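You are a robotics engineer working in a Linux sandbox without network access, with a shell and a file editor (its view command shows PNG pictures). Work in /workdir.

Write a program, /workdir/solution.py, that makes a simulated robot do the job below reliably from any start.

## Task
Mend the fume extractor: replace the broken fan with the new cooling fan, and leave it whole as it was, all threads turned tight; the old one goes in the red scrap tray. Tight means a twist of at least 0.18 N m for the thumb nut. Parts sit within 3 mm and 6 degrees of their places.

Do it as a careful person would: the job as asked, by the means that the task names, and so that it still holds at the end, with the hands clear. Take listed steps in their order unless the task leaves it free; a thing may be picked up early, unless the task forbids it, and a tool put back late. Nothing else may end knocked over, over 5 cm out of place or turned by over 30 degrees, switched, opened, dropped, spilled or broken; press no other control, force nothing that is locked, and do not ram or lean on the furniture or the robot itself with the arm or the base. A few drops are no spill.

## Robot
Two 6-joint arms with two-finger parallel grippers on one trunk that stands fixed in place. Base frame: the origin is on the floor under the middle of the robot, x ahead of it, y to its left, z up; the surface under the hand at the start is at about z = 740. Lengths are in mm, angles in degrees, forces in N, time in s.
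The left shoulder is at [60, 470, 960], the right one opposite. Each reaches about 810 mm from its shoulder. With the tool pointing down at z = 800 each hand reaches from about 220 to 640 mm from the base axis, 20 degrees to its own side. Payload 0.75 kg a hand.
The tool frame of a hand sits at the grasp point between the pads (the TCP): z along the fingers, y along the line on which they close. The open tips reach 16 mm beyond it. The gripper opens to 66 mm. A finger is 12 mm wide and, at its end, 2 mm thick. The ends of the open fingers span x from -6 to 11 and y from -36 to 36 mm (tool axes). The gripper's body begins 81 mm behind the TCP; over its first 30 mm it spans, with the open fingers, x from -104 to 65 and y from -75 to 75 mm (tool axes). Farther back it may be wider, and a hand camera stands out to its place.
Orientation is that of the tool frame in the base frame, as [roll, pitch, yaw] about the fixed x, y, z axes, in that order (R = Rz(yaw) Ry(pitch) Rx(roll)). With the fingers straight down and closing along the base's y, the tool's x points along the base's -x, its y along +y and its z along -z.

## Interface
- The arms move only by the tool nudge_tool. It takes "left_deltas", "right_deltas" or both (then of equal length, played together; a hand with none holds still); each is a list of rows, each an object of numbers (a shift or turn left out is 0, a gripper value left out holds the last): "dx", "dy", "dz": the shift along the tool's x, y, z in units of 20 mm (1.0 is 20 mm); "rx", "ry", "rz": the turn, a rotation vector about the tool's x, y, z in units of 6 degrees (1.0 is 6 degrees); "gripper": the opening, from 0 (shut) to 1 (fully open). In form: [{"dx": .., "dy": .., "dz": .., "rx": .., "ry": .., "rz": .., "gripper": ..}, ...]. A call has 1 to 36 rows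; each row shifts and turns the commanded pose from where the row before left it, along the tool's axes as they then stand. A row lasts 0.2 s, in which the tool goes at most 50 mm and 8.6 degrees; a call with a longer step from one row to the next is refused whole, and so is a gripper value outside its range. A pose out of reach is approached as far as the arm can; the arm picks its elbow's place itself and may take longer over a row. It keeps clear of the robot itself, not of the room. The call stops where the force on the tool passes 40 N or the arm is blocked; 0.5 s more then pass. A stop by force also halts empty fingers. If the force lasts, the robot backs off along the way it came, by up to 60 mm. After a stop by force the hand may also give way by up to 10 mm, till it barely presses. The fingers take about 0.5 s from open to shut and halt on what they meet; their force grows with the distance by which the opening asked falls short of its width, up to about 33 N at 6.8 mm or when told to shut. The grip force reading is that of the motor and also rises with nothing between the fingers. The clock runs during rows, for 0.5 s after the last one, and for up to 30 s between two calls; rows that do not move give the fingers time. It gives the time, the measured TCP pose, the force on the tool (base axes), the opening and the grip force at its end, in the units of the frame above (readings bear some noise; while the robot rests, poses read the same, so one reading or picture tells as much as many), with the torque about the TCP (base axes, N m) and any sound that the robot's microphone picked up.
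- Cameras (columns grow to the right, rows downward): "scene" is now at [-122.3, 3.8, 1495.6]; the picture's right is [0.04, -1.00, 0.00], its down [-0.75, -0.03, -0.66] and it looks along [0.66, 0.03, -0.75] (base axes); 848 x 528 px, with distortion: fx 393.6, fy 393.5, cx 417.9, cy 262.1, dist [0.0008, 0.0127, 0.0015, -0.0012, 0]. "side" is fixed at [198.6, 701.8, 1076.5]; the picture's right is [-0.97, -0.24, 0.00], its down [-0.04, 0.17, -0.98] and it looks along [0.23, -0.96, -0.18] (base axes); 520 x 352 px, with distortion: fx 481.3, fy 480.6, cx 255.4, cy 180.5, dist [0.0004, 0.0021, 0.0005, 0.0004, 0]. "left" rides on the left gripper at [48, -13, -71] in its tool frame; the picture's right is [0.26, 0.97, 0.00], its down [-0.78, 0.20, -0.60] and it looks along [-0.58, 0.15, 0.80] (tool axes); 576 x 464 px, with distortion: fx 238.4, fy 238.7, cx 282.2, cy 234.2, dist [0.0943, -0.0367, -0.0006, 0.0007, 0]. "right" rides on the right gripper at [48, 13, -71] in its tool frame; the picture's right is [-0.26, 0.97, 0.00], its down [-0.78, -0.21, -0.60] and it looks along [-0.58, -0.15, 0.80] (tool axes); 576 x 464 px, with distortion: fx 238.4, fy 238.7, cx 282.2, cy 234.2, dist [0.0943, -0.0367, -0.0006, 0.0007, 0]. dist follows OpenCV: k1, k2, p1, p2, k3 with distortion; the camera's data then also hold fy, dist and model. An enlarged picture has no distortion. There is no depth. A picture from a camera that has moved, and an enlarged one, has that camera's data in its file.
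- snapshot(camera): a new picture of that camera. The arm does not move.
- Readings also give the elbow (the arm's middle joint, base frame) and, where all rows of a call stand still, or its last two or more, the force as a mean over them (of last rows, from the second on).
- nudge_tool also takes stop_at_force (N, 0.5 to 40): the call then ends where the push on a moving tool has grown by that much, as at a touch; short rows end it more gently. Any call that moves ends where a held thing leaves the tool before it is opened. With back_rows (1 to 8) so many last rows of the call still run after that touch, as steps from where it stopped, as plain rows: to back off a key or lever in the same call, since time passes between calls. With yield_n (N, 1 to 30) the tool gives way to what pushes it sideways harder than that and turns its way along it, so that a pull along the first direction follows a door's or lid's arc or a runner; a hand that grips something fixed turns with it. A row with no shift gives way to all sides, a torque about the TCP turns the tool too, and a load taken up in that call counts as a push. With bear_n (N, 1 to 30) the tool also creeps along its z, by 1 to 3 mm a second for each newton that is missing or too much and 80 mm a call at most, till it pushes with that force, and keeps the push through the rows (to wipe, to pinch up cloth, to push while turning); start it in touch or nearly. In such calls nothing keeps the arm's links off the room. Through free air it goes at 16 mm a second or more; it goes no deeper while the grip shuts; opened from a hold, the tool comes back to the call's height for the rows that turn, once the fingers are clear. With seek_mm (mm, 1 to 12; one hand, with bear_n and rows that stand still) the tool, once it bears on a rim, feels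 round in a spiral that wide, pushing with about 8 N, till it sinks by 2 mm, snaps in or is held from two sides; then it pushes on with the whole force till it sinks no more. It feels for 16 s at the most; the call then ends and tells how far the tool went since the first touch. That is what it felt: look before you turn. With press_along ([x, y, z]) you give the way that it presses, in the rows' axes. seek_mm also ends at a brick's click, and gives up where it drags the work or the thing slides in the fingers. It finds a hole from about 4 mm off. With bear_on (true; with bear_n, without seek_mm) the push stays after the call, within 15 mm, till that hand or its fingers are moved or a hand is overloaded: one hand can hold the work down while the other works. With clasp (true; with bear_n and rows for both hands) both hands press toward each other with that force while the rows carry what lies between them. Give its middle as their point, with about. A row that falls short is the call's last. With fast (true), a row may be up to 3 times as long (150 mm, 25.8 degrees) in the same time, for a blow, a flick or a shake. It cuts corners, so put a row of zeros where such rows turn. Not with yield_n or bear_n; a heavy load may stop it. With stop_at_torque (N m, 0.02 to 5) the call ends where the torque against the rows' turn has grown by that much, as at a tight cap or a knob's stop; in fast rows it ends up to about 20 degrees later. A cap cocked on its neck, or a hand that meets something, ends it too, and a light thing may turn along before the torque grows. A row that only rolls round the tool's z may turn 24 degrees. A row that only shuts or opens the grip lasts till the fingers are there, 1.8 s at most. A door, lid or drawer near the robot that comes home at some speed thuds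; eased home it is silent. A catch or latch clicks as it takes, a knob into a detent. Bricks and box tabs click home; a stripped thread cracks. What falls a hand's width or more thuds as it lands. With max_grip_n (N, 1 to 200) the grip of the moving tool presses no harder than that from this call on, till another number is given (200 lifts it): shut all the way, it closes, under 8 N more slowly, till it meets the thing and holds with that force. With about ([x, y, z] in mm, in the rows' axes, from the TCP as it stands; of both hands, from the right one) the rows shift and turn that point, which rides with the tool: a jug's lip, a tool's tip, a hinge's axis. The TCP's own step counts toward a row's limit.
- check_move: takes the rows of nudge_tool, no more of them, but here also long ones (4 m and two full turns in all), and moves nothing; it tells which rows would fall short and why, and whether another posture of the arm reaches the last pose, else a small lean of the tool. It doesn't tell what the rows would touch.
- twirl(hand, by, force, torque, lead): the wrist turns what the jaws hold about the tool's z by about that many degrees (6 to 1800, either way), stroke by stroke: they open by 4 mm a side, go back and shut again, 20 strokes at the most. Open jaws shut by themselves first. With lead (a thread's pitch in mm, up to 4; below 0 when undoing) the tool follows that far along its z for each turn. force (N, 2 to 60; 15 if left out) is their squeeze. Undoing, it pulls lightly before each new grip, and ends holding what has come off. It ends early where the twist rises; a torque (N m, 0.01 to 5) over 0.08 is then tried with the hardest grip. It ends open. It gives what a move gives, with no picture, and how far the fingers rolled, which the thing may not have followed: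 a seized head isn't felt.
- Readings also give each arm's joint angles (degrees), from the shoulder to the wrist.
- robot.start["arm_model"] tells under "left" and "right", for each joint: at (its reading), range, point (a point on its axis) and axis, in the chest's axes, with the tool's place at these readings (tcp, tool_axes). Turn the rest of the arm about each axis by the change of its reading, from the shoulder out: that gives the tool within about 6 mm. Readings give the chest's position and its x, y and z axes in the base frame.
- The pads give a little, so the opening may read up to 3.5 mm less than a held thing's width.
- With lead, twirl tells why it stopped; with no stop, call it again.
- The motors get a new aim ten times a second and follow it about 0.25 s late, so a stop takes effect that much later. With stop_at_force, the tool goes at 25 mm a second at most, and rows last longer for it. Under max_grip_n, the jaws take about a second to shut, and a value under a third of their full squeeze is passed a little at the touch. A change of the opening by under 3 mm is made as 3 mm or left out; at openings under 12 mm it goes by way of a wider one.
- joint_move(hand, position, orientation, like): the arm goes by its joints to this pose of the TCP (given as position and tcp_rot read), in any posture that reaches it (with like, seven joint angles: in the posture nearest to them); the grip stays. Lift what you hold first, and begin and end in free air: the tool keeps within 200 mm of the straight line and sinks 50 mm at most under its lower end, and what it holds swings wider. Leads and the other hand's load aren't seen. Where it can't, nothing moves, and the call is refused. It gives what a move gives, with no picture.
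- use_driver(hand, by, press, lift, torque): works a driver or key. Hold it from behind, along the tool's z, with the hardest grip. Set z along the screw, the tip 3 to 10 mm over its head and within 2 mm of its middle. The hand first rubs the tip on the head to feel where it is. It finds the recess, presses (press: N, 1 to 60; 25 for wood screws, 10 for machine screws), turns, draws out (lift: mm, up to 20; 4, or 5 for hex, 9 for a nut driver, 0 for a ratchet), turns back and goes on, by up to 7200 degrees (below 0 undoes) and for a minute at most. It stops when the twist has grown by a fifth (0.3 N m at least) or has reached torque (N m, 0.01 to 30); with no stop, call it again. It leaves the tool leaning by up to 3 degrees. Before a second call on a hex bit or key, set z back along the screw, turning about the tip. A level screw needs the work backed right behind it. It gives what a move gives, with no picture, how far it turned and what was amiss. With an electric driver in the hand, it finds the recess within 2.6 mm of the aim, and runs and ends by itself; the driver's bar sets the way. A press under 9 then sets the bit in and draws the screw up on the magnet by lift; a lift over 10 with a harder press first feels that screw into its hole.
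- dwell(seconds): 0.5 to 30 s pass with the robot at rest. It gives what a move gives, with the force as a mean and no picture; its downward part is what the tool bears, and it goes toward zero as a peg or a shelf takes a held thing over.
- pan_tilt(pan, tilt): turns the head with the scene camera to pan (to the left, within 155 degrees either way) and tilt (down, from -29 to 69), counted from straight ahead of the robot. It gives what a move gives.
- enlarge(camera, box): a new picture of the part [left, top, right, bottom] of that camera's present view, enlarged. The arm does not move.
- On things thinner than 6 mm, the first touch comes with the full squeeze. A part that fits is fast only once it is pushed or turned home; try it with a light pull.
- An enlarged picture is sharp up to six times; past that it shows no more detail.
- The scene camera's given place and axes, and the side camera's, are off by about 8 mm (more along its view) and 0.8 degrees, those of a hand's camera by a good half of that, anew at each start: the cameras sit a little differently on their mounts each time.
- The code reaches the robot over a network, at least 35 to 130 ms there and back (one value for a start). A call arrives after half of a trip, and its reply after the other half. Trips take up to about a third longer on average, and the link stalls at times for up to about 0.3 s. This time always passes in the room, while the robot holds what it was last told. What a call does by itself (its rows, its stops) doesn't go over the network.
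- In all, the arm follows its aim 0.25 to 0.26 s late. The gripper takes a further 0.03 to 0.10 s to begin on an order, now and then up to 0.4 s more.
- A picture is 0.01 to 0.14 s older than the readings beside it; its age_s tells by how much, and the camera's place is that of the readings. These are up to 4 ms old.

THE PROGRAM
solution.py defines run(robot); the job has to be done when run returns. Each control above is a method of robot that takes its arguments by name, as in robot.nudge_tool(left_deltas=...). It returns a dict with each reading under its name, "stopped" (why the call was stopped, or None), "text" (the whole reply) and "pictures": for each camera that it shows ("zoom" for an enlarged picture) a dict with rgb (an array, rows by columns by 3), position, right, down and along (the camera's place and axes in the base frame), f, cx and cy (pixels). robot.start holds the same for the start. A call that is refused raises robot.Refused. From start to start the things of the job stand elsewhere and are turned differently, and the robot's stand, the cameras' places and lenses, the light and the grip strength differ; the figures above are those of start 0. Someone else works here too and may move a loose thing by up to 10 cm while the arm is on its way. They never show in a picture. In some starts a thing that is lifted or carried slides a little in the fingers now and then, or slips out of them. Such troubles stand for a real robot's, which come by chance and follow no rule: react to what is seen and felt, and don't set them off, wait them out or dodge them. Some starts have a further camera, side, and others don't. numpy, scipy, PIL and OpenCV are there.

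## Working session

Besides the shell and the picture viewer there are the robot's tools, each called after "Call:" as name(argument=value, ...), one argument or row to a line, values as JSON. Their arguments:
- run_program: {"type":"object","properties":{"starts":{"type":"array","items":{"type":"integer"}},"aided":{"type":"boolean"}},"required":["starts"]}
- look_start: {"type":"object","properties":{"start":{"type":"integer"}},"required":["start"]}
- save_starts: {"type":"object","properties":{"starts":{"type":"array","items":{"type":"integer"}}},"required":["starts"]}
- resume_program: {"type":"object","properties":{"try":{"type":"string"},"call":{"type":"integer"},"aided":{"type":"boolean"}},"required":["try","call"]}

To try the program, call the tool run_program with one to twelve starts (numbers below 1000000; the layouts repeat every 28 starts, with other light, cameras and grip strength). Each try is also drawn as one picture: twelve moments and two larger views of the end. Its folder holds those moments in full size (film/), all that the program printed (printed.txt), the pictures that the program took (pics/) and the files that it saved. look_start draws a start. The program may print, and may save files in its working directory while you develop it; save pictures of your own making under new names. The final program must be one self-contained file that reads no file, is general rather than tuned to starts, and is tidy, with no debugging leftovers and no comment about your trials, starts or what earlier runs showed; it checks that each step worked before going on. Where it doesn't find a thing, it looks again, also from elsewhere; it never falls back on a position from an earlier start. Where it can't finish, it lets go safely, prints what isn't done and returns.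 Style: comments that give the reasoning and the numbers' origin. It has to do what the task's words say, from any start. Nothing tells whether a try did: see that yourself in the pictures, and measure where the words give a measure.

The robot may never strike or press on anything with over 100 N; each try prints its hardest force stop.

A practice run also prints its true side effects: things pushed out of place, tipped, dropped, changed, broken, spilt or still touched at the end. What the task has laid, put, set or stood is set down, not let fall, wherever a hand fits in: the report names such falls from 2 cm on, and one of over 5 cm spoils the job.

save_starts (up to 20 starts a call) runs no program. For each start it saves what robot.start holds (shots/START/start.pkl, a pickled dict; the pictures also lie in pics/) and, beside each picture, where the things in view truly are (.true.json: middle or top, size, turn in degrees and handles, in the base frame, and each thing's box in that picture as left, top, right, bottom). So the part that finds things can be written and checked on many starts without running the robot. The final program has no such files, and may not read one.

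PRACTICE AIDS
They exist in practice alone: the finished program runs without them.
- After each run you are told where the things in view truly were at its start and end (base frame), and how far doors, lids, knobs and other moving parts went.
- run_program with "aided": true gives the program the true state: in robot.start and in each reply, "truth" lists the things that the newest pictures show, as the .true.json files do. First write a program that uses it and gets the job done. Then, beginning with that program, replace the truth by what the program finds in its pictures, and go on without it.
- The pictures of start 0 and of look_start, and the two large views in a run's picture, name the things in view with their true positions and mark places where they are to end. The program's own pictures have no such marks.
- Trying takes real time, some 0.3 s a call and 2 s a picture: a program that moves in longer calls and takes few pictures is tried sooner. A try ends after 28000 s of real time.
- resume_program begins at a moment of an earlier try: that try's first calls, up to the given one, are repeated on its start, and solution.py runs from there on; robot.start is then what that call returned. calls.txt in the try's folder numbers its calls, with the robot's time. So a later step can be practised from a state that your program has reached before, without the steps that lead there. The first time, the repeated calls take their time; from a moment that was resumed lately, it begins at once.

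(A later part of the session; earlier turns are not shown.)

```bash
cd /workdir/dev; cat p6_*.py p7_*.py
```

```text
# ----------------------------------------------------------------------------------------------
# What stands where
# ----------------------------------------------------------------------------------------------

# Colours as bounds on three logarithms, each against the grey board in the same picture:
# brightness, red over green, and green over blue.
BLUES = ((-9, -9, -9), (0.3, -0.06, -0.1))
REDS = ((-9, 0.5, -0.3), (9, 9, 0.3))
YELLOWS = ((-9, 0.0, 0.28), (9, 0.35, 9))
BLACKS = ((-9, -0.12, -0.1), (-0.4, 0.12, 0.1))
GOOD_FIT = 0.55  # the share of edges that match is over 0.7 for a true fit, and under 0.45 by chance


class Thing:
    """A rigid thing. It lies loose, sits on another one, or is held: `local` is its pose on its host."""

    def __init__(self, name, shape, colour, period, plain=None):
        self.name, self.own, self.plain, self.colour = name, shape, plain or shape, colour
        self.period = period  # it looks the same when turned by so many degrees (0: by any)
        self.half, self.height = shape.tops[:, :2].max(0), shape.tops[:, 2].max()
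        self.host, self.local, self.parts = None, None, []
        self.doubt = np.zeros(6)  # how far (three mm, three degrees) it may be from there
        self.fallen = False  # since it slipped out of a hand, it may lie anyhow and on anything
        self.tip = 0  # about how it then lies: face up, on its side (90) or face down (180)

    def pose(self):
        return self.local if self.host is None else self.host.pose() @ self.local

    def put(self, host, local):
        if isinstance(self.host, Thing):
            self.host.parts.remove(self)
        if isinstance(host, Thing):
            host.parts.append(self)
        self.host, self.local = host, local

    def root(self):
        return self.host if isinstance(self.host, Thing) else self

    def shape(self, plain=False, without=None):
        """With all that sits on it. The plain one has no repeating edges that a rough fit could mix up."""
        shape = self.plain if plain else self.own
        for part in self.parts:
            if part is not without:
                shape = shape.joined(part.shape(plain), part.local)
        return shape

    def top(self):
        """The height of its highest point."""
        tops = self.shape().tops
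        return apply(self.pose(), np.vstack([tops, tops * [1, 1, 0]]))[:, 2].max()

    def tipped(self, angle):
        """Its pose on level ground when tipped by so much about y, with its middle over the origin."""
        middle = np.abs(turn("y", angle)[2, [0, 2]]) @ [self.half[0], self.height / 2]
        return shift(z=middle) @ turn("y", angle) @ shift(z=-self.height / 2)

    def turns(self, pose):
        """All the poses that look like this one."""
        return np.array([pose @ turn("z", a) for a in range(0, 360, self.period or 30)])


def find_board(view):
    """The board is the 640 x 300 mm patch that isn't green, with green mat around it."""
    cell = 6.0
    x, y = np.meshgrid(np.arange(100, 1000, cell), np.arange(-700, 700, cell))
    points = np.stack([x, y, np.full(x.shape, BOARD_Z)], -1)
    green = np.clip(view.tones(points) @ [-5, 10, -5] - 1, 0, 1) * view.inside(view.project(points))
    u, v = np.meshgrid(*[np.arange(-66, 67) * cell] * 2)
    found = []
    for yaw in range(-180, 0, 3):
        out = (np.abs(apply(turn("z", -yaw), np.stack([u, v, 0 * u], -1))[..., :2]) - BOARD_HALF).max(-1)
        band, edge, inner = (out > 3) & (out < 21), (out < -3) & (out > -21), out < -3
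        pattern = band / band.sum() - edge / edge.sum() - inner / inner.sum()
        scores = cv2.filter2D(green, -1, pattern, borderType=cv2.BORDER_CONSTANT)
        found.append((scores.max(), yaw, points.reshape(-1, 3)[np.argmax(scores)].tolist()))
    _, yaw, middle = max(found)
    return fit_shape(view, BOARD, upright(middle, yaw), [25, 25, 15, 1.5, 1.5, 4], (20, 10, 5, 3))


class Bench:
    """The robot's hands and cameras, and what they have shown of the things."""

    def __init__(self, robot):
        self.link = Link(robot)
        self.left, self.right = self.hands = Hand(self.link, "left"), Hand(self.link, "right")
        self.base = Thing("extractor", BASE, BLUES, 180)
        self.stack = Thing("cover", STACK, BLUES, 180, PLAIN_STACK)
        self.nuts = {side: Thing("thumb nut", NUT, YELLOWS, 0) for side in SIDES}
        self.new_fan = Thing("new fan", WHITE_FAN, BLACKS, 90)
        self.old_fan = Thing("broken fan", ANY_FAN, BLACKS, 90)
        self.kept_fan = Thing("sound fan", WHITE_FAN, BLACKS, 90)
        self.tray = Thing("scrap tray", TRAY, REDS, 180)
        self.things = [self.base, self.tray, self.stack, self.new_fan, self.old_fan, self.kept_fan, *self.nuts.values()]
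        self.stack.put(self.base, STACK_SEAT)
        for side, nut in self.nuts.items():
            nut.put(self.base, nut_seat(side))
        self.board = None  # its pose
        self.overview = None  # the scene camera's whole picture, with its corrected pose

    def roots(self, without=()):
        """The things whose place is known and that don't sit on another one."""
        return [t for t in self.things if t.local is not None and t.root() is t and t not in without]

    def load(self, hand):
        return next((thing for thing in self.things if thing.host is hand), None)

    def other(self, hand):
        return self.right if hand is self.left else self.left

    def inset(self, points):
        """How far inside the board's outline the points lie."""
        return (BOARD_HALF - np.abs(apply(inv(self.board), points)[..., :2])).min(-1)

    def board_points(self, margin, cell):
        x, y = np.meshgrid(*(np.arange(-half - margin, half + margin + 1, cell) for half in BOARD_HALF))
        return apply(self.board, np.stack([x, y, 0 * x], -1))

    def masked(self, view, own_hiders, *subjects):
        """Let the view know of all that may hide the subjects."""
        view.hiders = own_hiders + [(t.shape().grown(2), inv(view.pose) @ t.pose()) for t in self.roots(subjects)]
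        return view

    def lay(self, thing, pose, doubt):
        """Note where a loose thing lies. It lies flat on the board, unless it hangs over the edge."""
        flat = self.inset(pose[:3, 3]) > min(30, thing.half.min() + 5) and not thing.fallen
        thing.put(None, levelled(pose, BOARD_Z) if flat else pose)
        thing.doubt = np.array([doubt, doubt, 0, 0, 0, doubt] if flat else [doubt, doubt, 3, 6, 6, doubt], float)

    # -- the scene camera

    def level_scene(self):
        """The board is level and of known height, which corrects the scene camera's given pose."""
        for pan, tilt in ((0, 48), (-15, 55), (15, 40)):
            self.link.call("pan_tilt", pan=pan, tilt=tilt)
            self.overview = self.link.picture("scene")
            fit = find_board(self.overview)
            if fit.share > GOOD_FIT:
                self.board = fit.pose
                fit = fit_shape(self.scene_view(self.board_points(30, 20)), BOARD, fit.pose, [25, 25, 15, 1.5, 1.5, 4], (5, 3, 2))
                self.board = levelled(fit.pose, BOARD_Z)
                self.overview.pose = self.board @ inv(fit.pose) @ self.overview.pose
                return
        raise Trouble("the parts board was not found")

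    def scene_view(self, points):
        """An enlarged picture that holds these points."""
        view = self.link.picture("scene", self.overview.box(points, 4))
        view.pose = self.overview.pose
        return view

    def against_board(self, view, points):
        """Brightness, red over green and green over blue at the points, against the board's grey."""
        spots = self.board_points(-15, 15).reshape(-1, 3)
        spots = spots[view.shows(spots)]
        grey = np.median(view.tones(spots), 0) if len(spots) else np.zeros(3)
        return (view.tones(points) - grey) @ np.transpose([LIGHT, (1, -1, 0), (0, 1, -1)])

    def is_white(self, view, pose):
        """A sound fan's hub is white, lighter than the board; the burnt-out one's is brown."""
        return np.median(self.against_board(view, apply(pose, [(5 * x, 5 * y, 18.25) for x, y in SQUARE]))[:, 0]) > -0.15

    def search(self, view, thing):
        """The best fit of the thing at the patches of its colour on and around the board."""
        cell = 4.0
        points = self.board_points(100, cell) + 0.7 * thing.shape().tops[:, 2].max() * UP
        colours = self.against_board(view, points)
        mask = np.all((colours > thing.colour[0]) & (colours < thing.colour[1]), -1)
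        mask &= view.shows(points.reshape(-1, 3)).reshape(mask.shape)
        # The heat is high at a patch of the thing's size with little of that colour around it.
        steps = np.arange(-2.4, 2.4, cell / thing.half.max())
        radius = np.hypot(*np.meshgrid(steps, steps))
        disc, ring = radius < 1.2, np.abs(radius - 2) < 0.3
        heat = cv2.filter2D(mask.astype(np.float32), -1, disc / disc.sum() - 1.5 * ring / ring.sum())
        plain, full, fits = thing.shape(True), thing.shape(), [Fit(None)]
        for _ in range(6):
            middle = points.reshape(-1, 3)[np.argmax(heat)]
            if heat.max() < 0.05 or max(fit.share for fit in fits) > 0.8:
                break
            heat[np.linalg.norm(points - middle, axis=-1) < 1.5 * thing.half.max()] = 0
            tries = [slide_shape(view, plain, upright((*middle[:2], BOARD_Z), yaw), 0.4 * thing.half.max() + 5)
                     for yaw in range(0, thing.period or 1, 10)]
            for guess, _ in sorted(tries, key=lambda found: -found[1])[:3]:
                guess = self.dropped(view, guess)
                fit = sight(view, plain, full, guess, 10, self.freedom(thing, guess), tries=2)
                lies = tilt_of(fit.pose) < 22 and abs(fit.pose[2, 3] - BOARD_Z + 3) < 9
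                if lies and (thing.colour is not BLACKS or self.is_white(view, fit.pose) == (thing.own is WHITE_FAN)):
                    fits.append(fit)
        return max(fits, key=lambda fit: fit.share)

    def dropped(self, view, pose):
        """The level pose on the board that lies on the same line of sight."""
        middle = view.on_level(view.project(pose[:3, 3]), BOARD_Z)[0]
        return upright(middle, yaw_of(pose))

    def freedom(self, thing, pose):
        """How far a fit may move a thing that lies about here."""
        flat = self.inset(pose[:3, 3]) > 35
        return [15, 15, *((2, 1, 1) if flat else (5, 8, 8)), 10 if thing.period else 0]

    def loose(self):
        return [t for t in self.things if t.host is None and (t.local is not None or t in (self.base, self.tray, self.new_fan))]

    def survey(self, view, things):
        """Find these loose things anew; gives those that this view doesn't show."""
        own_hiders, missing = list(view.hiders), []
        for thing in things:
            fit = Fit(None) if thing.local is None else sight(
                self.masked(view, own_hiders, thing), thing.shape(True), thing.shape(), thing.local, 12,
                self.freedom(thing, thing.local))
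            if fit.share > GOOD_FIT:
                self.lay(thing, fit.pose, 1.5)
            else:
                missing.append(thing)
        for thing in list(missing):
            fit = self.search(self.masked(view, own_hiders, *missing), thing)
            if fit.share > GOOD_FIT:
                turns = thing.turns(fit.pose)
                same = 0 if thing.local is None else np.argmin([angle_of(inv(thing.local) @ T) for T in turns])
                self.lay(thing, turns[same], 1.5)
                missing.remove(thing)
        return missing

    # -- the hands' cameras

    def find_load(self, view, hand, load):
        """What is held may have slid between the pads, or swung about the line on which they close."""
        fit = Fit(None)
        for swing in (0, 12, -12, 24, -24, 36, -36):
            if fit.share < (0.65 if swing else 1):
                guess = hand.pose() @ shift(*PAD) @ turn("y", swing) @ shift(*-PAD) @ load.local
                found = sight(view, load.shape(True), load.shape(), guess, 6, [3, 3, 3, 4, 4, 4 if load.period else 0])
                fit = found if found.share > fit.share + 0.1 * bool(swing) else fit
        if fit.share < GOOD_FIT:
            raise Trouble(f"the {load.name} doesn't sit in the hand as it did")
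        load.local = inv(hand.pose()) @ fit.pose

    def look(self, hand, thing=None, without=None, within=18.0, least=GOOD_FIT):
        """Take a picture, and learn from it how the hand holds its load and how it stands to the thing."""
        view, load = hand.view(), self.load(hand)
        fingers = view.hiders
        if load is not None:
            self.find_load(view, hand, load)
        if thing is not None and thing is not load:
            expected = thing.pose()
            spread = [10, 10, 10, 6, 6, 6] if thing.period else [10, 10, 5, 1, 1, 0]
            fit = sight(self.masked(view, fingers, thing), thing.shape(True), thing.shape(False, without), expected, within + 10, spread)
            off = twist(inv(expected) @ fit.pose)
            if fit.share < least or norm(off[:3]) > within or abs(np.degrees(off[5])) > 12:
                raise Trouble(f"the {thing.name} is not where it was")
            self.lay(thing, hand.fix(view, expected, thing.doubt, fit), 0.4)
        return view

    def measure(self, view, part, spread, reach=5):
        """Fit one part of the extractor by itself, and note how it sits there."""
        rest = part.host.shape(without=part)
        hiders = view.hiders
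        view.hiders = hiders + [(rest.grown(-0.5), inv(view.pose) @ part.host.pose())]
        fit = sight(view, part.shape(True), part.shape(), part.pose(), reach, spread)
        view.hiders = hiders
        if fit.share < GOOD_FIT:
            raise Trouble(f"the {part.name} is not where it should be")
        part.local = inv(part.host.pose()) @ fit.pose


# ----------------------------------------------------------------------------------------------
# Choosing hands, grips and places
# ----------------------------------------------------------------------------------------------

TRAVEL_Z = 900.0  # the nuts' tops are at 849, and a held part hangs up to 25 mm under the TCP
NUT_GRIP = shift(z=21) @ DOWN  # on the nut's axis, the fingertips 5 mm above what it stands on
SLACK = 13.0  # nearer to its full stretch than this, the arm is hard to steer


def grip_at(lean, x=0.0, z=13.0):
    """The tool's pose on a flat-sided thing. A lean about the closing line adds 3 mm of reach a degree."""
    return shift(x, 0, z) @ DOWN @ turn("y", lean) @ shift(*-PAD)


LEANS = (0, 8, -8, 16, -16, 23, -23, 30, -30, 36, -36, 40, -40)  # at 40 the gripper's body is 12 mm above the board
# The whole extractor is held by its shroud, anywhere along it.
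SLIDE_GRIPS = [turn("z", side) @ grip_at(lean, x, DECK_Z + 13)
               for lean in (0, 12, -12, 24, -24) for x in (0, -25, 25, -50, 50) for side in (0, 180)]


def strain(tool):
    """What a lean counts against a grip, on the scale of the planner's other scores."""
    return (tilt_of(tool) / 16) ** 2


def raised(tools):
    tools = np.array(tools)
    tools[..., 2, 3] = np.maximum(tools[..., 2, 3], TRAVEL_Z)
    return tools


class Stop:
    """A place where a thing is to be taken or left: the poses that will do, and what it sits on there."""

    def __init__(self, poses, host=None, costs=0.0, room=15.0):
        self.poses, self.host, self.costs, self.room = np.array(poses), host, costs, room


class Planner:
    def __init__(self, bench):
        self.bench = bench

    def opening(self, thing):
        """The fingers' gap around a thing: 5 mm or more a side, as far as the gripper opens."""
        return {0: 38.0, 90: 62.0, 180: 66.0}[thing.period]

    def grips(self, thing, most=36):
        """From all its like sides, those that lean by so many degrees at most. On a low thing the fingers go deeper."""
        height = thing.half[0] if thing.tip == 90 else 13 if thing.height > NUT_H else 10
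        return [inv(thing.tipped(thing.tip)) @ turn("z", side) @ grip_at(lean, z=height) for lean in LEANS if abs(lean) <= most
                for side in range(0, 360, 180 if thing.tip == 90 else thing.period or 30)]

    def obstacles(self, *without):
        return np.vstack([np.zeros((0, 3))] + [apply(t.pose(), t.shape().tops) for t in self.bench.roots(without)])

    def ease(self, hand, tools):
        """0 for poses of the tool that the hand comes down on with ease, less for others, minus infinity if it can't."""
        slack = np.minimum(hand.slack(tools), hand.slack(raised(tools)))
        bend, roll = hand.posture(tools)
        able = (slack > SLACK) & (np.abs(roll) < 160) & (bend > 30) & (bend < 105)  # a straight wrist would whirl
        able &= tools[..., 2, 2] < -np.cos(np.radians(max(LEANS) + 3))
        cramped = np.maximum(300 - tools[..., 0, 3], 0) / 40  # near the trunk
        return np.where(able, -(np.maximum(40 - slack, 0) / 22) ** 2 - (roll / 220) ** 2 - cramped ** 2, -np.inf)

    def rate(self, hand, thing, grip, stop):
        """How well each pose of the stop suits this grip: by reach, and by room for fingers and gripper."""
        tools = stop.poses @ grip
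        scores = self.ease(hand, tools) - stop.costs
        if stop.host is self.bench.base and thing.period:  # there, only the sides along the extractor are free
            scores[np.abs(tools[:, :3, 1] @ stop.host.pose()[:3, 1]) < 0.9] = -np.inf
        able = np.isfinite(scores)
        if able.any():
            others = self.obstacles(thing, stop.host)
            room = make_jaws(self.opening(thing)).clearance(tools[able], others)
            if stop.host is not None:
                others = np.vstack([others, apply(stop.host.pose(), stop.host.shape().tops)])
            above = np.minimum(GRIPPER.clearance(tools[able], others), GRIPPER.clearance(grip[None], thing.shape().tops))
            crowding = np.maximum(1 - room / stop.room, 0) ** 2 + np.maximum(1 - above / 15, 0) ** 2
            scores[able] -= np.where((room > 1) & (above > 4), 4 * crowding, np.inf)
        return scores

    def choose(self, thing, grips, *stops, hands=None):
        """The best hand and grip for all these stops, with the thing's pose at each; None if there is none."""
        best, choice = -np.inf, None
        for hand in hands or self.bench.hands:
            for grip in grips:
                total, poses = -strain(stops[0].poses[0] @ grip), []
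                for stop in stops:
                    if total > best:
                        scores = self.rate(hand, thing, grip, stop)
                        total += scores.max()
                        poses.append(stop.poses[np.argmax(scores)])
                if total > best:
                    best, choice = total, (hand, grip, poses)
        return choice

    def fetch(self, thing, grips, stop):
        """The same for taking the thing from where it is now to the stop."""
        return self.choose(thing, grips, Stop([thing.pose()], thing.host), stop)

    def free_spots(self, thing, near):
        """The places on the board where the whole thing has room, the nearer to a point the better."""
        middles = self.bench.board_points(-10, 20).reshape(-1, 3)
        turned = [levelled(self.bench.board, 0)[:3, :3] @ turn("z", a)[:3, :3] for a in range(0, 360, 30)]
        poses = np.array([frame(rot, middle) for middle in middles[np.linalg.norm(middles - near, axis=1) < 330] for rot in turned])
        corners = np.array([[sx * thing.half[0], sy * thing.half[1], 0, 1] for sx, sy in SQUARE])
        poses = poses[self.bench.inset((corners @ poses.transpose(0, 2, 1))[..., :3]).min(1) > 8]
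        column = Shape()
        column.block(*thing.half, 3 if thing.period else NUT_R, -10, 120)
        room = column.clearance(poses, self.obstacles(thing))
        costs = np.linalg.norm(poses[:, :2, 3] - near[:2], axis=1) / 100 + 3 * np.maximum(1 - room / 45, 0) ** 2
        return Stop(poses[room > 5] @ thing.tipped(thing.tip), costs=costs[room > 5], room=35)

    def righted(self, thing):
        """Free spots for a fallen thing, where it is face up or nearer to that. One grip turns it by 80 degrees at most.

        It is twice as wide as thick, so it stays on its side if let go within 22 degrees of that, and else drops on a face."""
        spots = self.free_spots(thing, thing.pose()[:3, 3])
        ends = {0: [0], 90: [20, 35, 50], 180: [100, -100, 105, -105]}[thing.tip]
        return Stop(np.vstack([spots.poses @ inv(thing.tipped(thing.tip)) @ thing.tipped(end) for end in ends]),
                    costs=np.concatenate([spots.costs + abs(end) / 30 for end in ends]), room=25)

    def relay(self, thing, grips, stop):
        """The first leg on the way to a stop that no single grip gets the thing to, by one or two free spots."""
        middle = (thing.pose()[:3, 3] + stop.poses[np.argmin(stop.costs), :3, 3]) / 2
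        for _ in range(2):
            spots = self.free_spots(thing, middle)
            onward = np.full(len(spots.poses), -np.inf)
            for hand in self.bench.hands:
                for grip in grips:
                    score = self.rate(hand, thing, grip, stop).max() - strain(spots.poses[0] @ grip)
                    if np.isfinite(score):
                        onward = np.maximum(onward, score + self.rate(hand, thing, grip, spots))
            stop, grips = Stop(spots.poses, costs=-onward, room=25), self.grips(thing)
            choice = self.fetch(thing, grips, stop)
            if choice is not None:
                return choice
        raise Trouble(f"no hand can bring the {thing.name} to its place")

    def slide_plan(self, goal):
        """Hand, grip and the poses on the way for sliding the extractor to the goal; None if it can't be done."""
        base = self.bench.base
        way = np.array([between(base.pose(), goal, share) for share in np.linspace(0, 1, 7)])
        room = BASE.clearance(way, self.obstacles(base) * [1, 1, 0] + (BOARD_Z + 20) * UP)
        if room.min() < min(10, room[0] - 1, room[-1] - 1):
            return None
        best, choice = -np.inf, None
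        for hand in self.bench.hands:
            for grip in SLIDE_GRIPS:
                total = -strain(grip) - (grip[0, 3] / 60) ** 2
                if total + self.ease(hand, way @ grip).min() > best:
                    total += self.rate(hand, base, grip, Stop(way)).min()
                    if total > best:
                        best, choice = total, (hand, grip)
        return choice

    def working_pose(self):
        """Where the extractor should stand for the repair, as near as may be to where it does.

        A nut needs an upright tool, which only reaches 580 mm; the cover and the fans allow a lean."""
        bench, base = self.bench, self.bench.base
        now = base.pose()
        poses = np.array([now] + [upright((x, y, BOARD_Z), yaw_of(now) + a) for x in range(340, 500, 10)
                                  for y in range(-100, 121, 10) for a in range(-120, 121, 10)])

        def easiest(seat, grips, left_cost=0.0, right_cost=0.0):
            return np.max([self.ease(hand, poses @ seat @ turn("z", side) @ grip) - strain(grip) - cost
                           for hand, cost in zip(bench.hands, (left_cost, right_cost))
                           for grip in grips for side in (0, 180)], 0)
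        # The tray and the new fan crowd the right side: the cover had best go to the left one, and
        # the right hand had best change the fan. A lean the other way would put its camera on a stud.
        scores = easiest(STACK_SEAT, [grip_at(lean) for lean in (0, 8, -8, 16, -16)], right_cost=3)
        for side in SIDES:
            scores += 1.5 * easiest(nut_seat(side), [NUT_GRIP])
            scores += 0.6 * easiest(fan_seat(side), [grip_at(lean) for lean in (0, 8, 16, 23)], left_cost=5)
        corners = np.array([[90 * sx, 42 * sy, 0, 1] for sx, sy in SQUARE])
        overhang = np.maximum(-bench.inset((corners @ poses.transpose(0, 2, 1))[..., :3]).min(1), 0)
        turned = np.abs(wrap(np.degrees(np.arctan2(poses[:, 1, 0], poses[:, 0, 0])) - yaw_of(now)))
        scores[1:] -= (1.0 + np.linalg.norm(poses[:, :2, 3] - now[:2, 3], axis=1) / 100 + turned / 60 + overhang / 25)[1:]
        scores[bench.inset(poses[:, :3, 3]) < 35] = -np.inf
        ranked = [k for k in np.argsort(-scores) if np.isfinite(scores[k])]
        room = BASE.clearance(poses[ranked], self.obstacles(base) * [1, 1, 0] + (BOARD_Z + 20) * UP)
        scores[ranked] -= np.where(room > 10, np.maximum(1 - room / 40, 0) * 2, np.inf)
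        for k in np.argsort(-scores)[:300]:
            if np.isfinite(scores[k]) and (k == 0 or self.slide_plan(poses[k])):
                return poses[k]
        return None
```

```bash
cd /workdir/dev; head -300 p8_*.py
```

```text
# ----------------------------------------------------------------------------------------------
# The job
# ----------------------------------------------------------------------------------------------

FIRM, GENTLE = 200.0, 15.0  # grip limits in N: none, and enough to spin a free nut
TOUCHING = np.zeros(3)  # the force for a move that may touch but isn't to push
TRIES = 5
FAILURES = (Trouble, ValueError)  # a picture that shows too little can leave a fit without a solution
THREAD = 5.8  # mm above the grille at which a nut's thread begins to bear
STROKE = 300.0  # the wrist rolls 175 degrees either way; a stroke moves a nut by 0.8 mm
TWIST = 0.29  # N m, read twice; the joint's friction and the noise take up to 0.08 of that, and 0.18 is asked


class Job:
    def __init__(self, robot):
        self.bench = Bench(robot)
        self.plan = Planner(self.bench)
        self.home = None  # where the extractor stood at first
        self.fan_side = None  # the seat of the broken fan

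    # -- getting about

    def rise(self, hand):
        """The way straight up to the height for travel, drawing in if the arm would be too stretched there."""
        return [hand.drawn_in(raised(hand.pose()), 7)] if hand.pose()[2, 3] < TRAVEL_Z - 5 else []

    def park(self, hand):
        """Beside the board, out of the other hand's and the scene camera's way."""
        goal = upright((310, 420 * hand.side, 980), -10 * hand.side) @ DOWN
        if norm(hand.miss(goal)) > 40:
            hand.move(*self.rise(hand), goal, step=40 if self.bench.load(hand) is None else 20)

    def travel(self, hand, goal, opening=None):
        """Come down on the goal from above."""
        for other in self.bench.hands:
            if other is not hand:
                self.park(other)
        hand.move(*self.rise(hand), raised(goal), opening=opening, step=35 if self.bench.load(hand) is None else 20)
        if goal[2, 3] < TRAVEL_Z:
            hand.move(goal, step=15)

    def survey(self, *things):
        """Find the loose things: with the scene camera, and what that doesn't show with the hands' cameras."""
        bench = self.bench
        for hand in bench.hands:
            self.park(hand)
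        points = bench.board_points(50, 20)
        missing = bench.survey(bench.scene_view([points, points + 100 * UP]), things or bench.loose())
        for hand, x in [(hand, x) for x in (420, 320) for hand in bench.hands[::-1]]:
            if missing:
                self.travel(hand, self.lookout(hand, x, 160, bench.board))
                missing = bench.survey(hand.view(), missing)
        if missing:
            raise Trouble(f"the {missing[0].name} was not found")

    def lookout(self, hand, x, y, target):
        """A pose high over the hand's side of the board, the camera looking toward the target."""
        way = target[:2, 3] - (x, y * hand.side)
        return hand.drawn_in(upright((x, y * hand.side, 930), np.degrees(np.arctan2(way[1], way[0]))) @ DOWN, 2 * SLACK)

    def calibrate(self, hand):
        """Learn how the hand's camera sits, and how far the arm is from its readings."""
        base = self.bench.base
        x, y = base.pose()[:2, 3]
        for nearer, aside in ((0, 140), (90, 130), (140, 40), (40, 190)):
            self.travel(hand, self.lookout(hand, min(x, 430) - nearer, y * hand.side + aside, base.pose()), opening=66)
            try:
                hand.find_fingers()
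                return self.bench.look(hand, base, within=45, least=0.7)  # 6 degrees at 250 mm, and 15 mm
            except Trouble as trouble:
                print(f"Looking from elsewhere, since {trouble}.")
        raise Trouble(f"the {hand.name} hand's camera could not be calibrated")

    def get_ready(self):
        bench = self.bench
        for hand in bench.hands:
            hand.rebase()
            self.park(hand)
        bench.level_scene()
        self.survey(bench.base)
        for hand in bench.hands:
            self.calibrate(hand)
        self.survey()
        self.home = bench.base.pose()

    # -- taking and leaving things

    def grasp(self, hand, thing, tool):
        """Bring the tool to this pose on the thing, looking on the way down, and take hold."""
        bench, root = self.bench, thing.root()
        grip = inv(thing.pose()) @ tool
        clear = thing.top() - tool[2, 3] + TIP + 9  # the tips are then 9 mm above it
        self.travel(hand, shift(z=clear + 35) @ tool, self.plan.opening(thing))
        bench.look(hand, root)
        hand.place(shift(z=clear) @ thing.pose() @ grip, within=2, height=3, tries=2)
        view = bench.look(hand, root)
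        if root is not thing:
            bench.measure(view, thing, [1.5, 1.5, 3, 2, 2, 2 if thing.period else 0])
        hand.place(shift(z=clear) @ thing.pose() @ grip, within=1.2, height=4, tries=2)
        hand.move(thing.pose() @ grip, step=6, force=TOUCHING)
        if abs(hand.miss(thing.pose() @ grip)[2]) > 2:
            hand.move(thing.pose() @ grip, force=TOUCHING)
        if hand.miss(thing.pose() @ grip)[2] > 4.5:
            raise Trouble(f"the fingers did not get down beside the {thing.name}")
        hand.play([hand.rest(), 0], max_grip_n=FIRM)
        if not self.holds(hand, thing):
            raise Trouble(f"the fingers did not close on the {thing.name}")
        thing.put(hand, inv(hand.pose()) @ thing.pose())
        root.doubt = np.maximum(root.doubt, [1, 1, 0, 0, 0, 1])

    def holds(self, hand, thing):
        """The pads give a little, so the gap may read 3.5 mm less than the thing's width."""
        width = 2 * (self.bench.stack if thing is self.bench.base else thing).half[1]
        return width - 4 < hand.gap() < width + 2.5

    def lift(self, hand, height):
        """Straight up and slowly, to clear pegs and studs."""
        hand.move(shift(z=height) @ hand.pose(), step=4, force=UP * 0.5)

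    def release(self, hand, thing, host=None):
        """Open and go up till the fingers are clear."""
        bench = self.bench
        pose = thing.pose()
        hand.play([hand.rest(), self.plan.opening(thing)])
        if host is None:
            bench.lay(thing, pose, 2)
        else:
            thing.put(host, inv(host.pose()) @ pose)
            host.doubt = np.maximum(host.doubt, [1, 1, 0, 0, 0, 1])
        hand.move(shift(z=thing.top() + TIP + 12 - hand.pose()[2, 3]) @ hand.pose(), step=7, force=TOUCHING)

    def pick(self, thing, stop, lean=36):
        """Take the thing so that it can be left at the stop with no more lean, if need be by way of free spots.

        Gives the hand and the pose that was chosen at the stop."""
        grips = self.plan.grips(thing, lean)
        for _ in range(4):
            choice = self.plan.fetch(thing, grips, stop)
            if choice is not None:
                return self.take(thing, *choice)
            self.set_down(*self.take(thing, *self.plan.relay(thing, grips, stop)))
        raise Trouble(f"the {thing.name} gets no nearer to its place")

    def take(self, thing, hand, grip, poses):
        on_studs = thing is self.bench.stack and thing.host is self.bench.base
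        self.grasp(hand, thing, poses[0] @ grip)
        self.lift(hand, 68 if on_studs else 16)
        self.bench.look(hand)
        return hand, poses[1]

    def put_aside(self, hand, looking=True):
        """Set the hand's load down on the nearest free spot."""
        thing = self.bench.load(hand)
        choice = self.plan.choose(thing, [inv(thing.local)], self.plan.free_spots(thing, thing.pose()[:3, 3]), hands=[hand])
        if choice is None:
            raise Trouble(f"there is no room for the {thing.name}")
        self.set_down(hand, choice[2][0], looking=looking)

    def set_down(self, hand, pose, host=None, looking=True):
        """Leave the hand's load at this pose on the board, or in the tray."""
        bench, thing = self.bench, self.bench.load(hand)
        local = pose if host is None else inv(host.pose()) @ pose

        def at(height):
            return shift(z=height) @ (local if host is None else host.pose() @ local) @ inv(thing.local)
        self.travel(hand, at(25 if host is None else 55))
        if looking:
            bench.look(hand, host)
        hand.move(at(8), step=8)
        hand.move(at(-3), step=3, force=TOUCHING)
        self.release(hand, thing, host)
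        if looking:
            view = bench.look(hand, thing.root())
            if host is not None:
                bench.measure(view, thing, [5, 5, 3, 3, 3, 5], reach=10)

    def land(self, hand, seat, top, observe):
        """Lower the load onto pins whose tips are `top` mm over its seat, till it is well on them.

        Their tips guide it from about 1.5 mm off. Where it stays up, the soft arm presses with 6 N at most,
        and the next try aims a little aside, since the cameras may be out by as much."""
        base, thing = self.bench.base, self.bench.load(hand)
        ends = np.outer(SIDES, [0.8 * thing.half[0] * bool(thing.period), 0, 0])

        def tips():
            return base.pose() @ shift(*aside, top) @ seat

        def offsets():
            return apply(inv(tips()) @ thing.pose(), ends) - ends

        def is_on():
            observe()
            return offsets()[:, 2].max() < -2
        for aside in ((0, 0), (0, 0), (0, 1), (0, -1), (1, 0), (-1, 0)):
            hand.place(shift(z=5) @ tips() @ inv(thing.local), step=4, within=2, height=2.5, tries=2)
            for _ in range(5):
                observe()
                if np.linalg.norm(offsets()[:, :2], axis=1).max() < 0.8:
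                    break
                hand.trim(thing.pose(), tips())
            for _ in range(int((offsets()[:, 2].mean() + 10) / 1.5)):
                if offsets()[:, 2].mean() > -3.5:
                    hand.trim(thing.pose(), tips(), sink=1.5)
            if is_on():
                return
            if thing is not self.bench.stack:  # that would swing in the fingers once one end had found its stud
                hand.seek()
                if is_on():
                    return
            hand.move(shift(z=7 - offsets()[:, 2].min()) @ hand.pose(), step=3, force=TOUCHING)
        raise Trouble(f"the {thing.name} does not go on its pins")

    # -- sliding the extractor

    def slide(self, goal):
        """At 10 N it is too heavy to carry, so it is slid, with 6 N of its weight taken off its rubber feet."""
        bench, base = self.bench, self.bench.base
        choice = self.plan.slide_plan(goal)
        if choice is None:
            raise Trouble("the extractor can't be slid to its place")
        hand, grip = choice
        self.grasp(hand, base, base.pose() @ grip)
        pull = 3.0
        for _ in range(6):
            start = levelled(base.pose(), BOARD_Z)
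            if near(start, goal, 8, 6):
                break
            way = goal[:3, 3] - start[:3, 3]
            count = int(max(norm(way) / 5, angle_of(inv(start) @ goal) / 2.5)) + 1
            hand.move(*(between(start, goal, k / count) @ inv(base.local) for k in range(1, count + 1)),
                      force=min(pull, norm(way) / 1.5) * unit(way) + 6 * UP)
            # The soft arm stops 2.5 mm short for each newton that is missing.
            pull = np.clip(pull + (goal - base.pose())[:3, 3] @ unit(way) / 2.5, 0, 14)
        self.release(hand, base)
        bench.lay(base, base.pose(), 6)
        bench.look(hand, base, within=30)

    def make_room(self):
        """Bring the extractor within reach, and the new fan out of its way first if it has to be."""
        bench, fan = self.bench, self.bench.new_fan
        for _ in range(5):
            goal = self.plan.working_pose()
            if goal is None:
                self.set_down(*self.pick(fan, self.plan.free_spots(fan, (bench.tray.pose()[:3, 3] + fan.pose()[:3, 3]) / 2)))
            elif near(bench.base.pose(), goal, 10, 8):
                return
            else:
                self.slide(goal)
        raise Trouble("the extractor could not be brought within reach")

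    def slide_home(self):
        for _ in range(4):
            self.survey(self.bench.base)
            if near(self.bench.base.pose(), self.home, 22, 12):  # 50 mm and 30 degrees would be out of place
                return
            self.slide(self.home)
        raise Trouble("the extractor did not slide back")

    # -- the nuts

    def nut_hand(self, side):
        tool = self.bench.base.pose() @ nut_seat(side) @ NUT_GRIP
        return max(self.bench.hands, key=lambda hand: hand.slack(tool))

    def stroke_start(self, hand, nut, angle):
        """The tool on the nut, rolled back by half of the coming stroke."""
        tool = levelled(nut.pose(), nut.pose()[2, 3]) @ NUT_GRIP
        return upright(nut.pose()[:3, 3], hand.bearing(tool) + angle / 2) @ NUT_GRIP

    def nut_lift(self, hand, side, turned=True):
        """Look how many mm the nut stands above the grille.

        The camera tells the way to the nut far better than its distance. So the line of sight is cut
        with the nut's known height before it is turned, which tells where its stud is, and later with that stud."""
        bench, base, nut = self.bench, self.bench.base, self.bench.nuts[side]
        base.doubt = np.maximum(base.doubt, [1, 1, 0, 0, 0, 1.5])  # a stroke may have shifted it
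        view, before, seat = bench.look(hand, base), nut.local[:3, 3], nut_seat(side)[:3, 3]
        bench.measure(view, nut, [1.5, 1.5, 3, 0.5, 0.5, 0])
        eye = (inv(base.pose()) @ view.pose)[:3, 3] - NUT_H * UP
        ray = (nut.local[:3, 3] - eye) / (nut.local[2, 3] - eye[2])  # per mm of height
        height = eye[2] + (before - eye)[:2] @ ray[:2] / (ray[:2] @ ray[:2]) if turned else before[2]
        lift = np.clip(height - seat[2], 0, THREAD)
        nut.local = shift(*(eye + ray * (seat[2] + lift - eye[2])))
        if norm((nut.local[:3, 3] - seat)[:2]) > 5:
            nut.local = nut_seat(side, before[2] - seat[2])
            raise Trouble("the nut is not seen on its stud")
        return lift

    def reach_nut(self, hand, side, angle):
        nut = self.bench.nuts[side]
        self.travel(hand, shift(z=45) @ self.stroke_start(hand, nut, angle), self.plan.opening(nut))
        self.bench.look(hand, self.bench.base)
        hand.place(shift(z=18) @ self.stroke_start(hand, nut, angle), within=2, height=3, tries=2)
        return self.nut_lift(hand, side, turned=False)

    def comes_off(self, hand, side):
        """Pull at the gripped nut, too lightly to lift the extractor; let go of it if it doesn't follow."""
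        bench, nut, seated = self.bench, self.bench.nuts[side], hand.pose()
```

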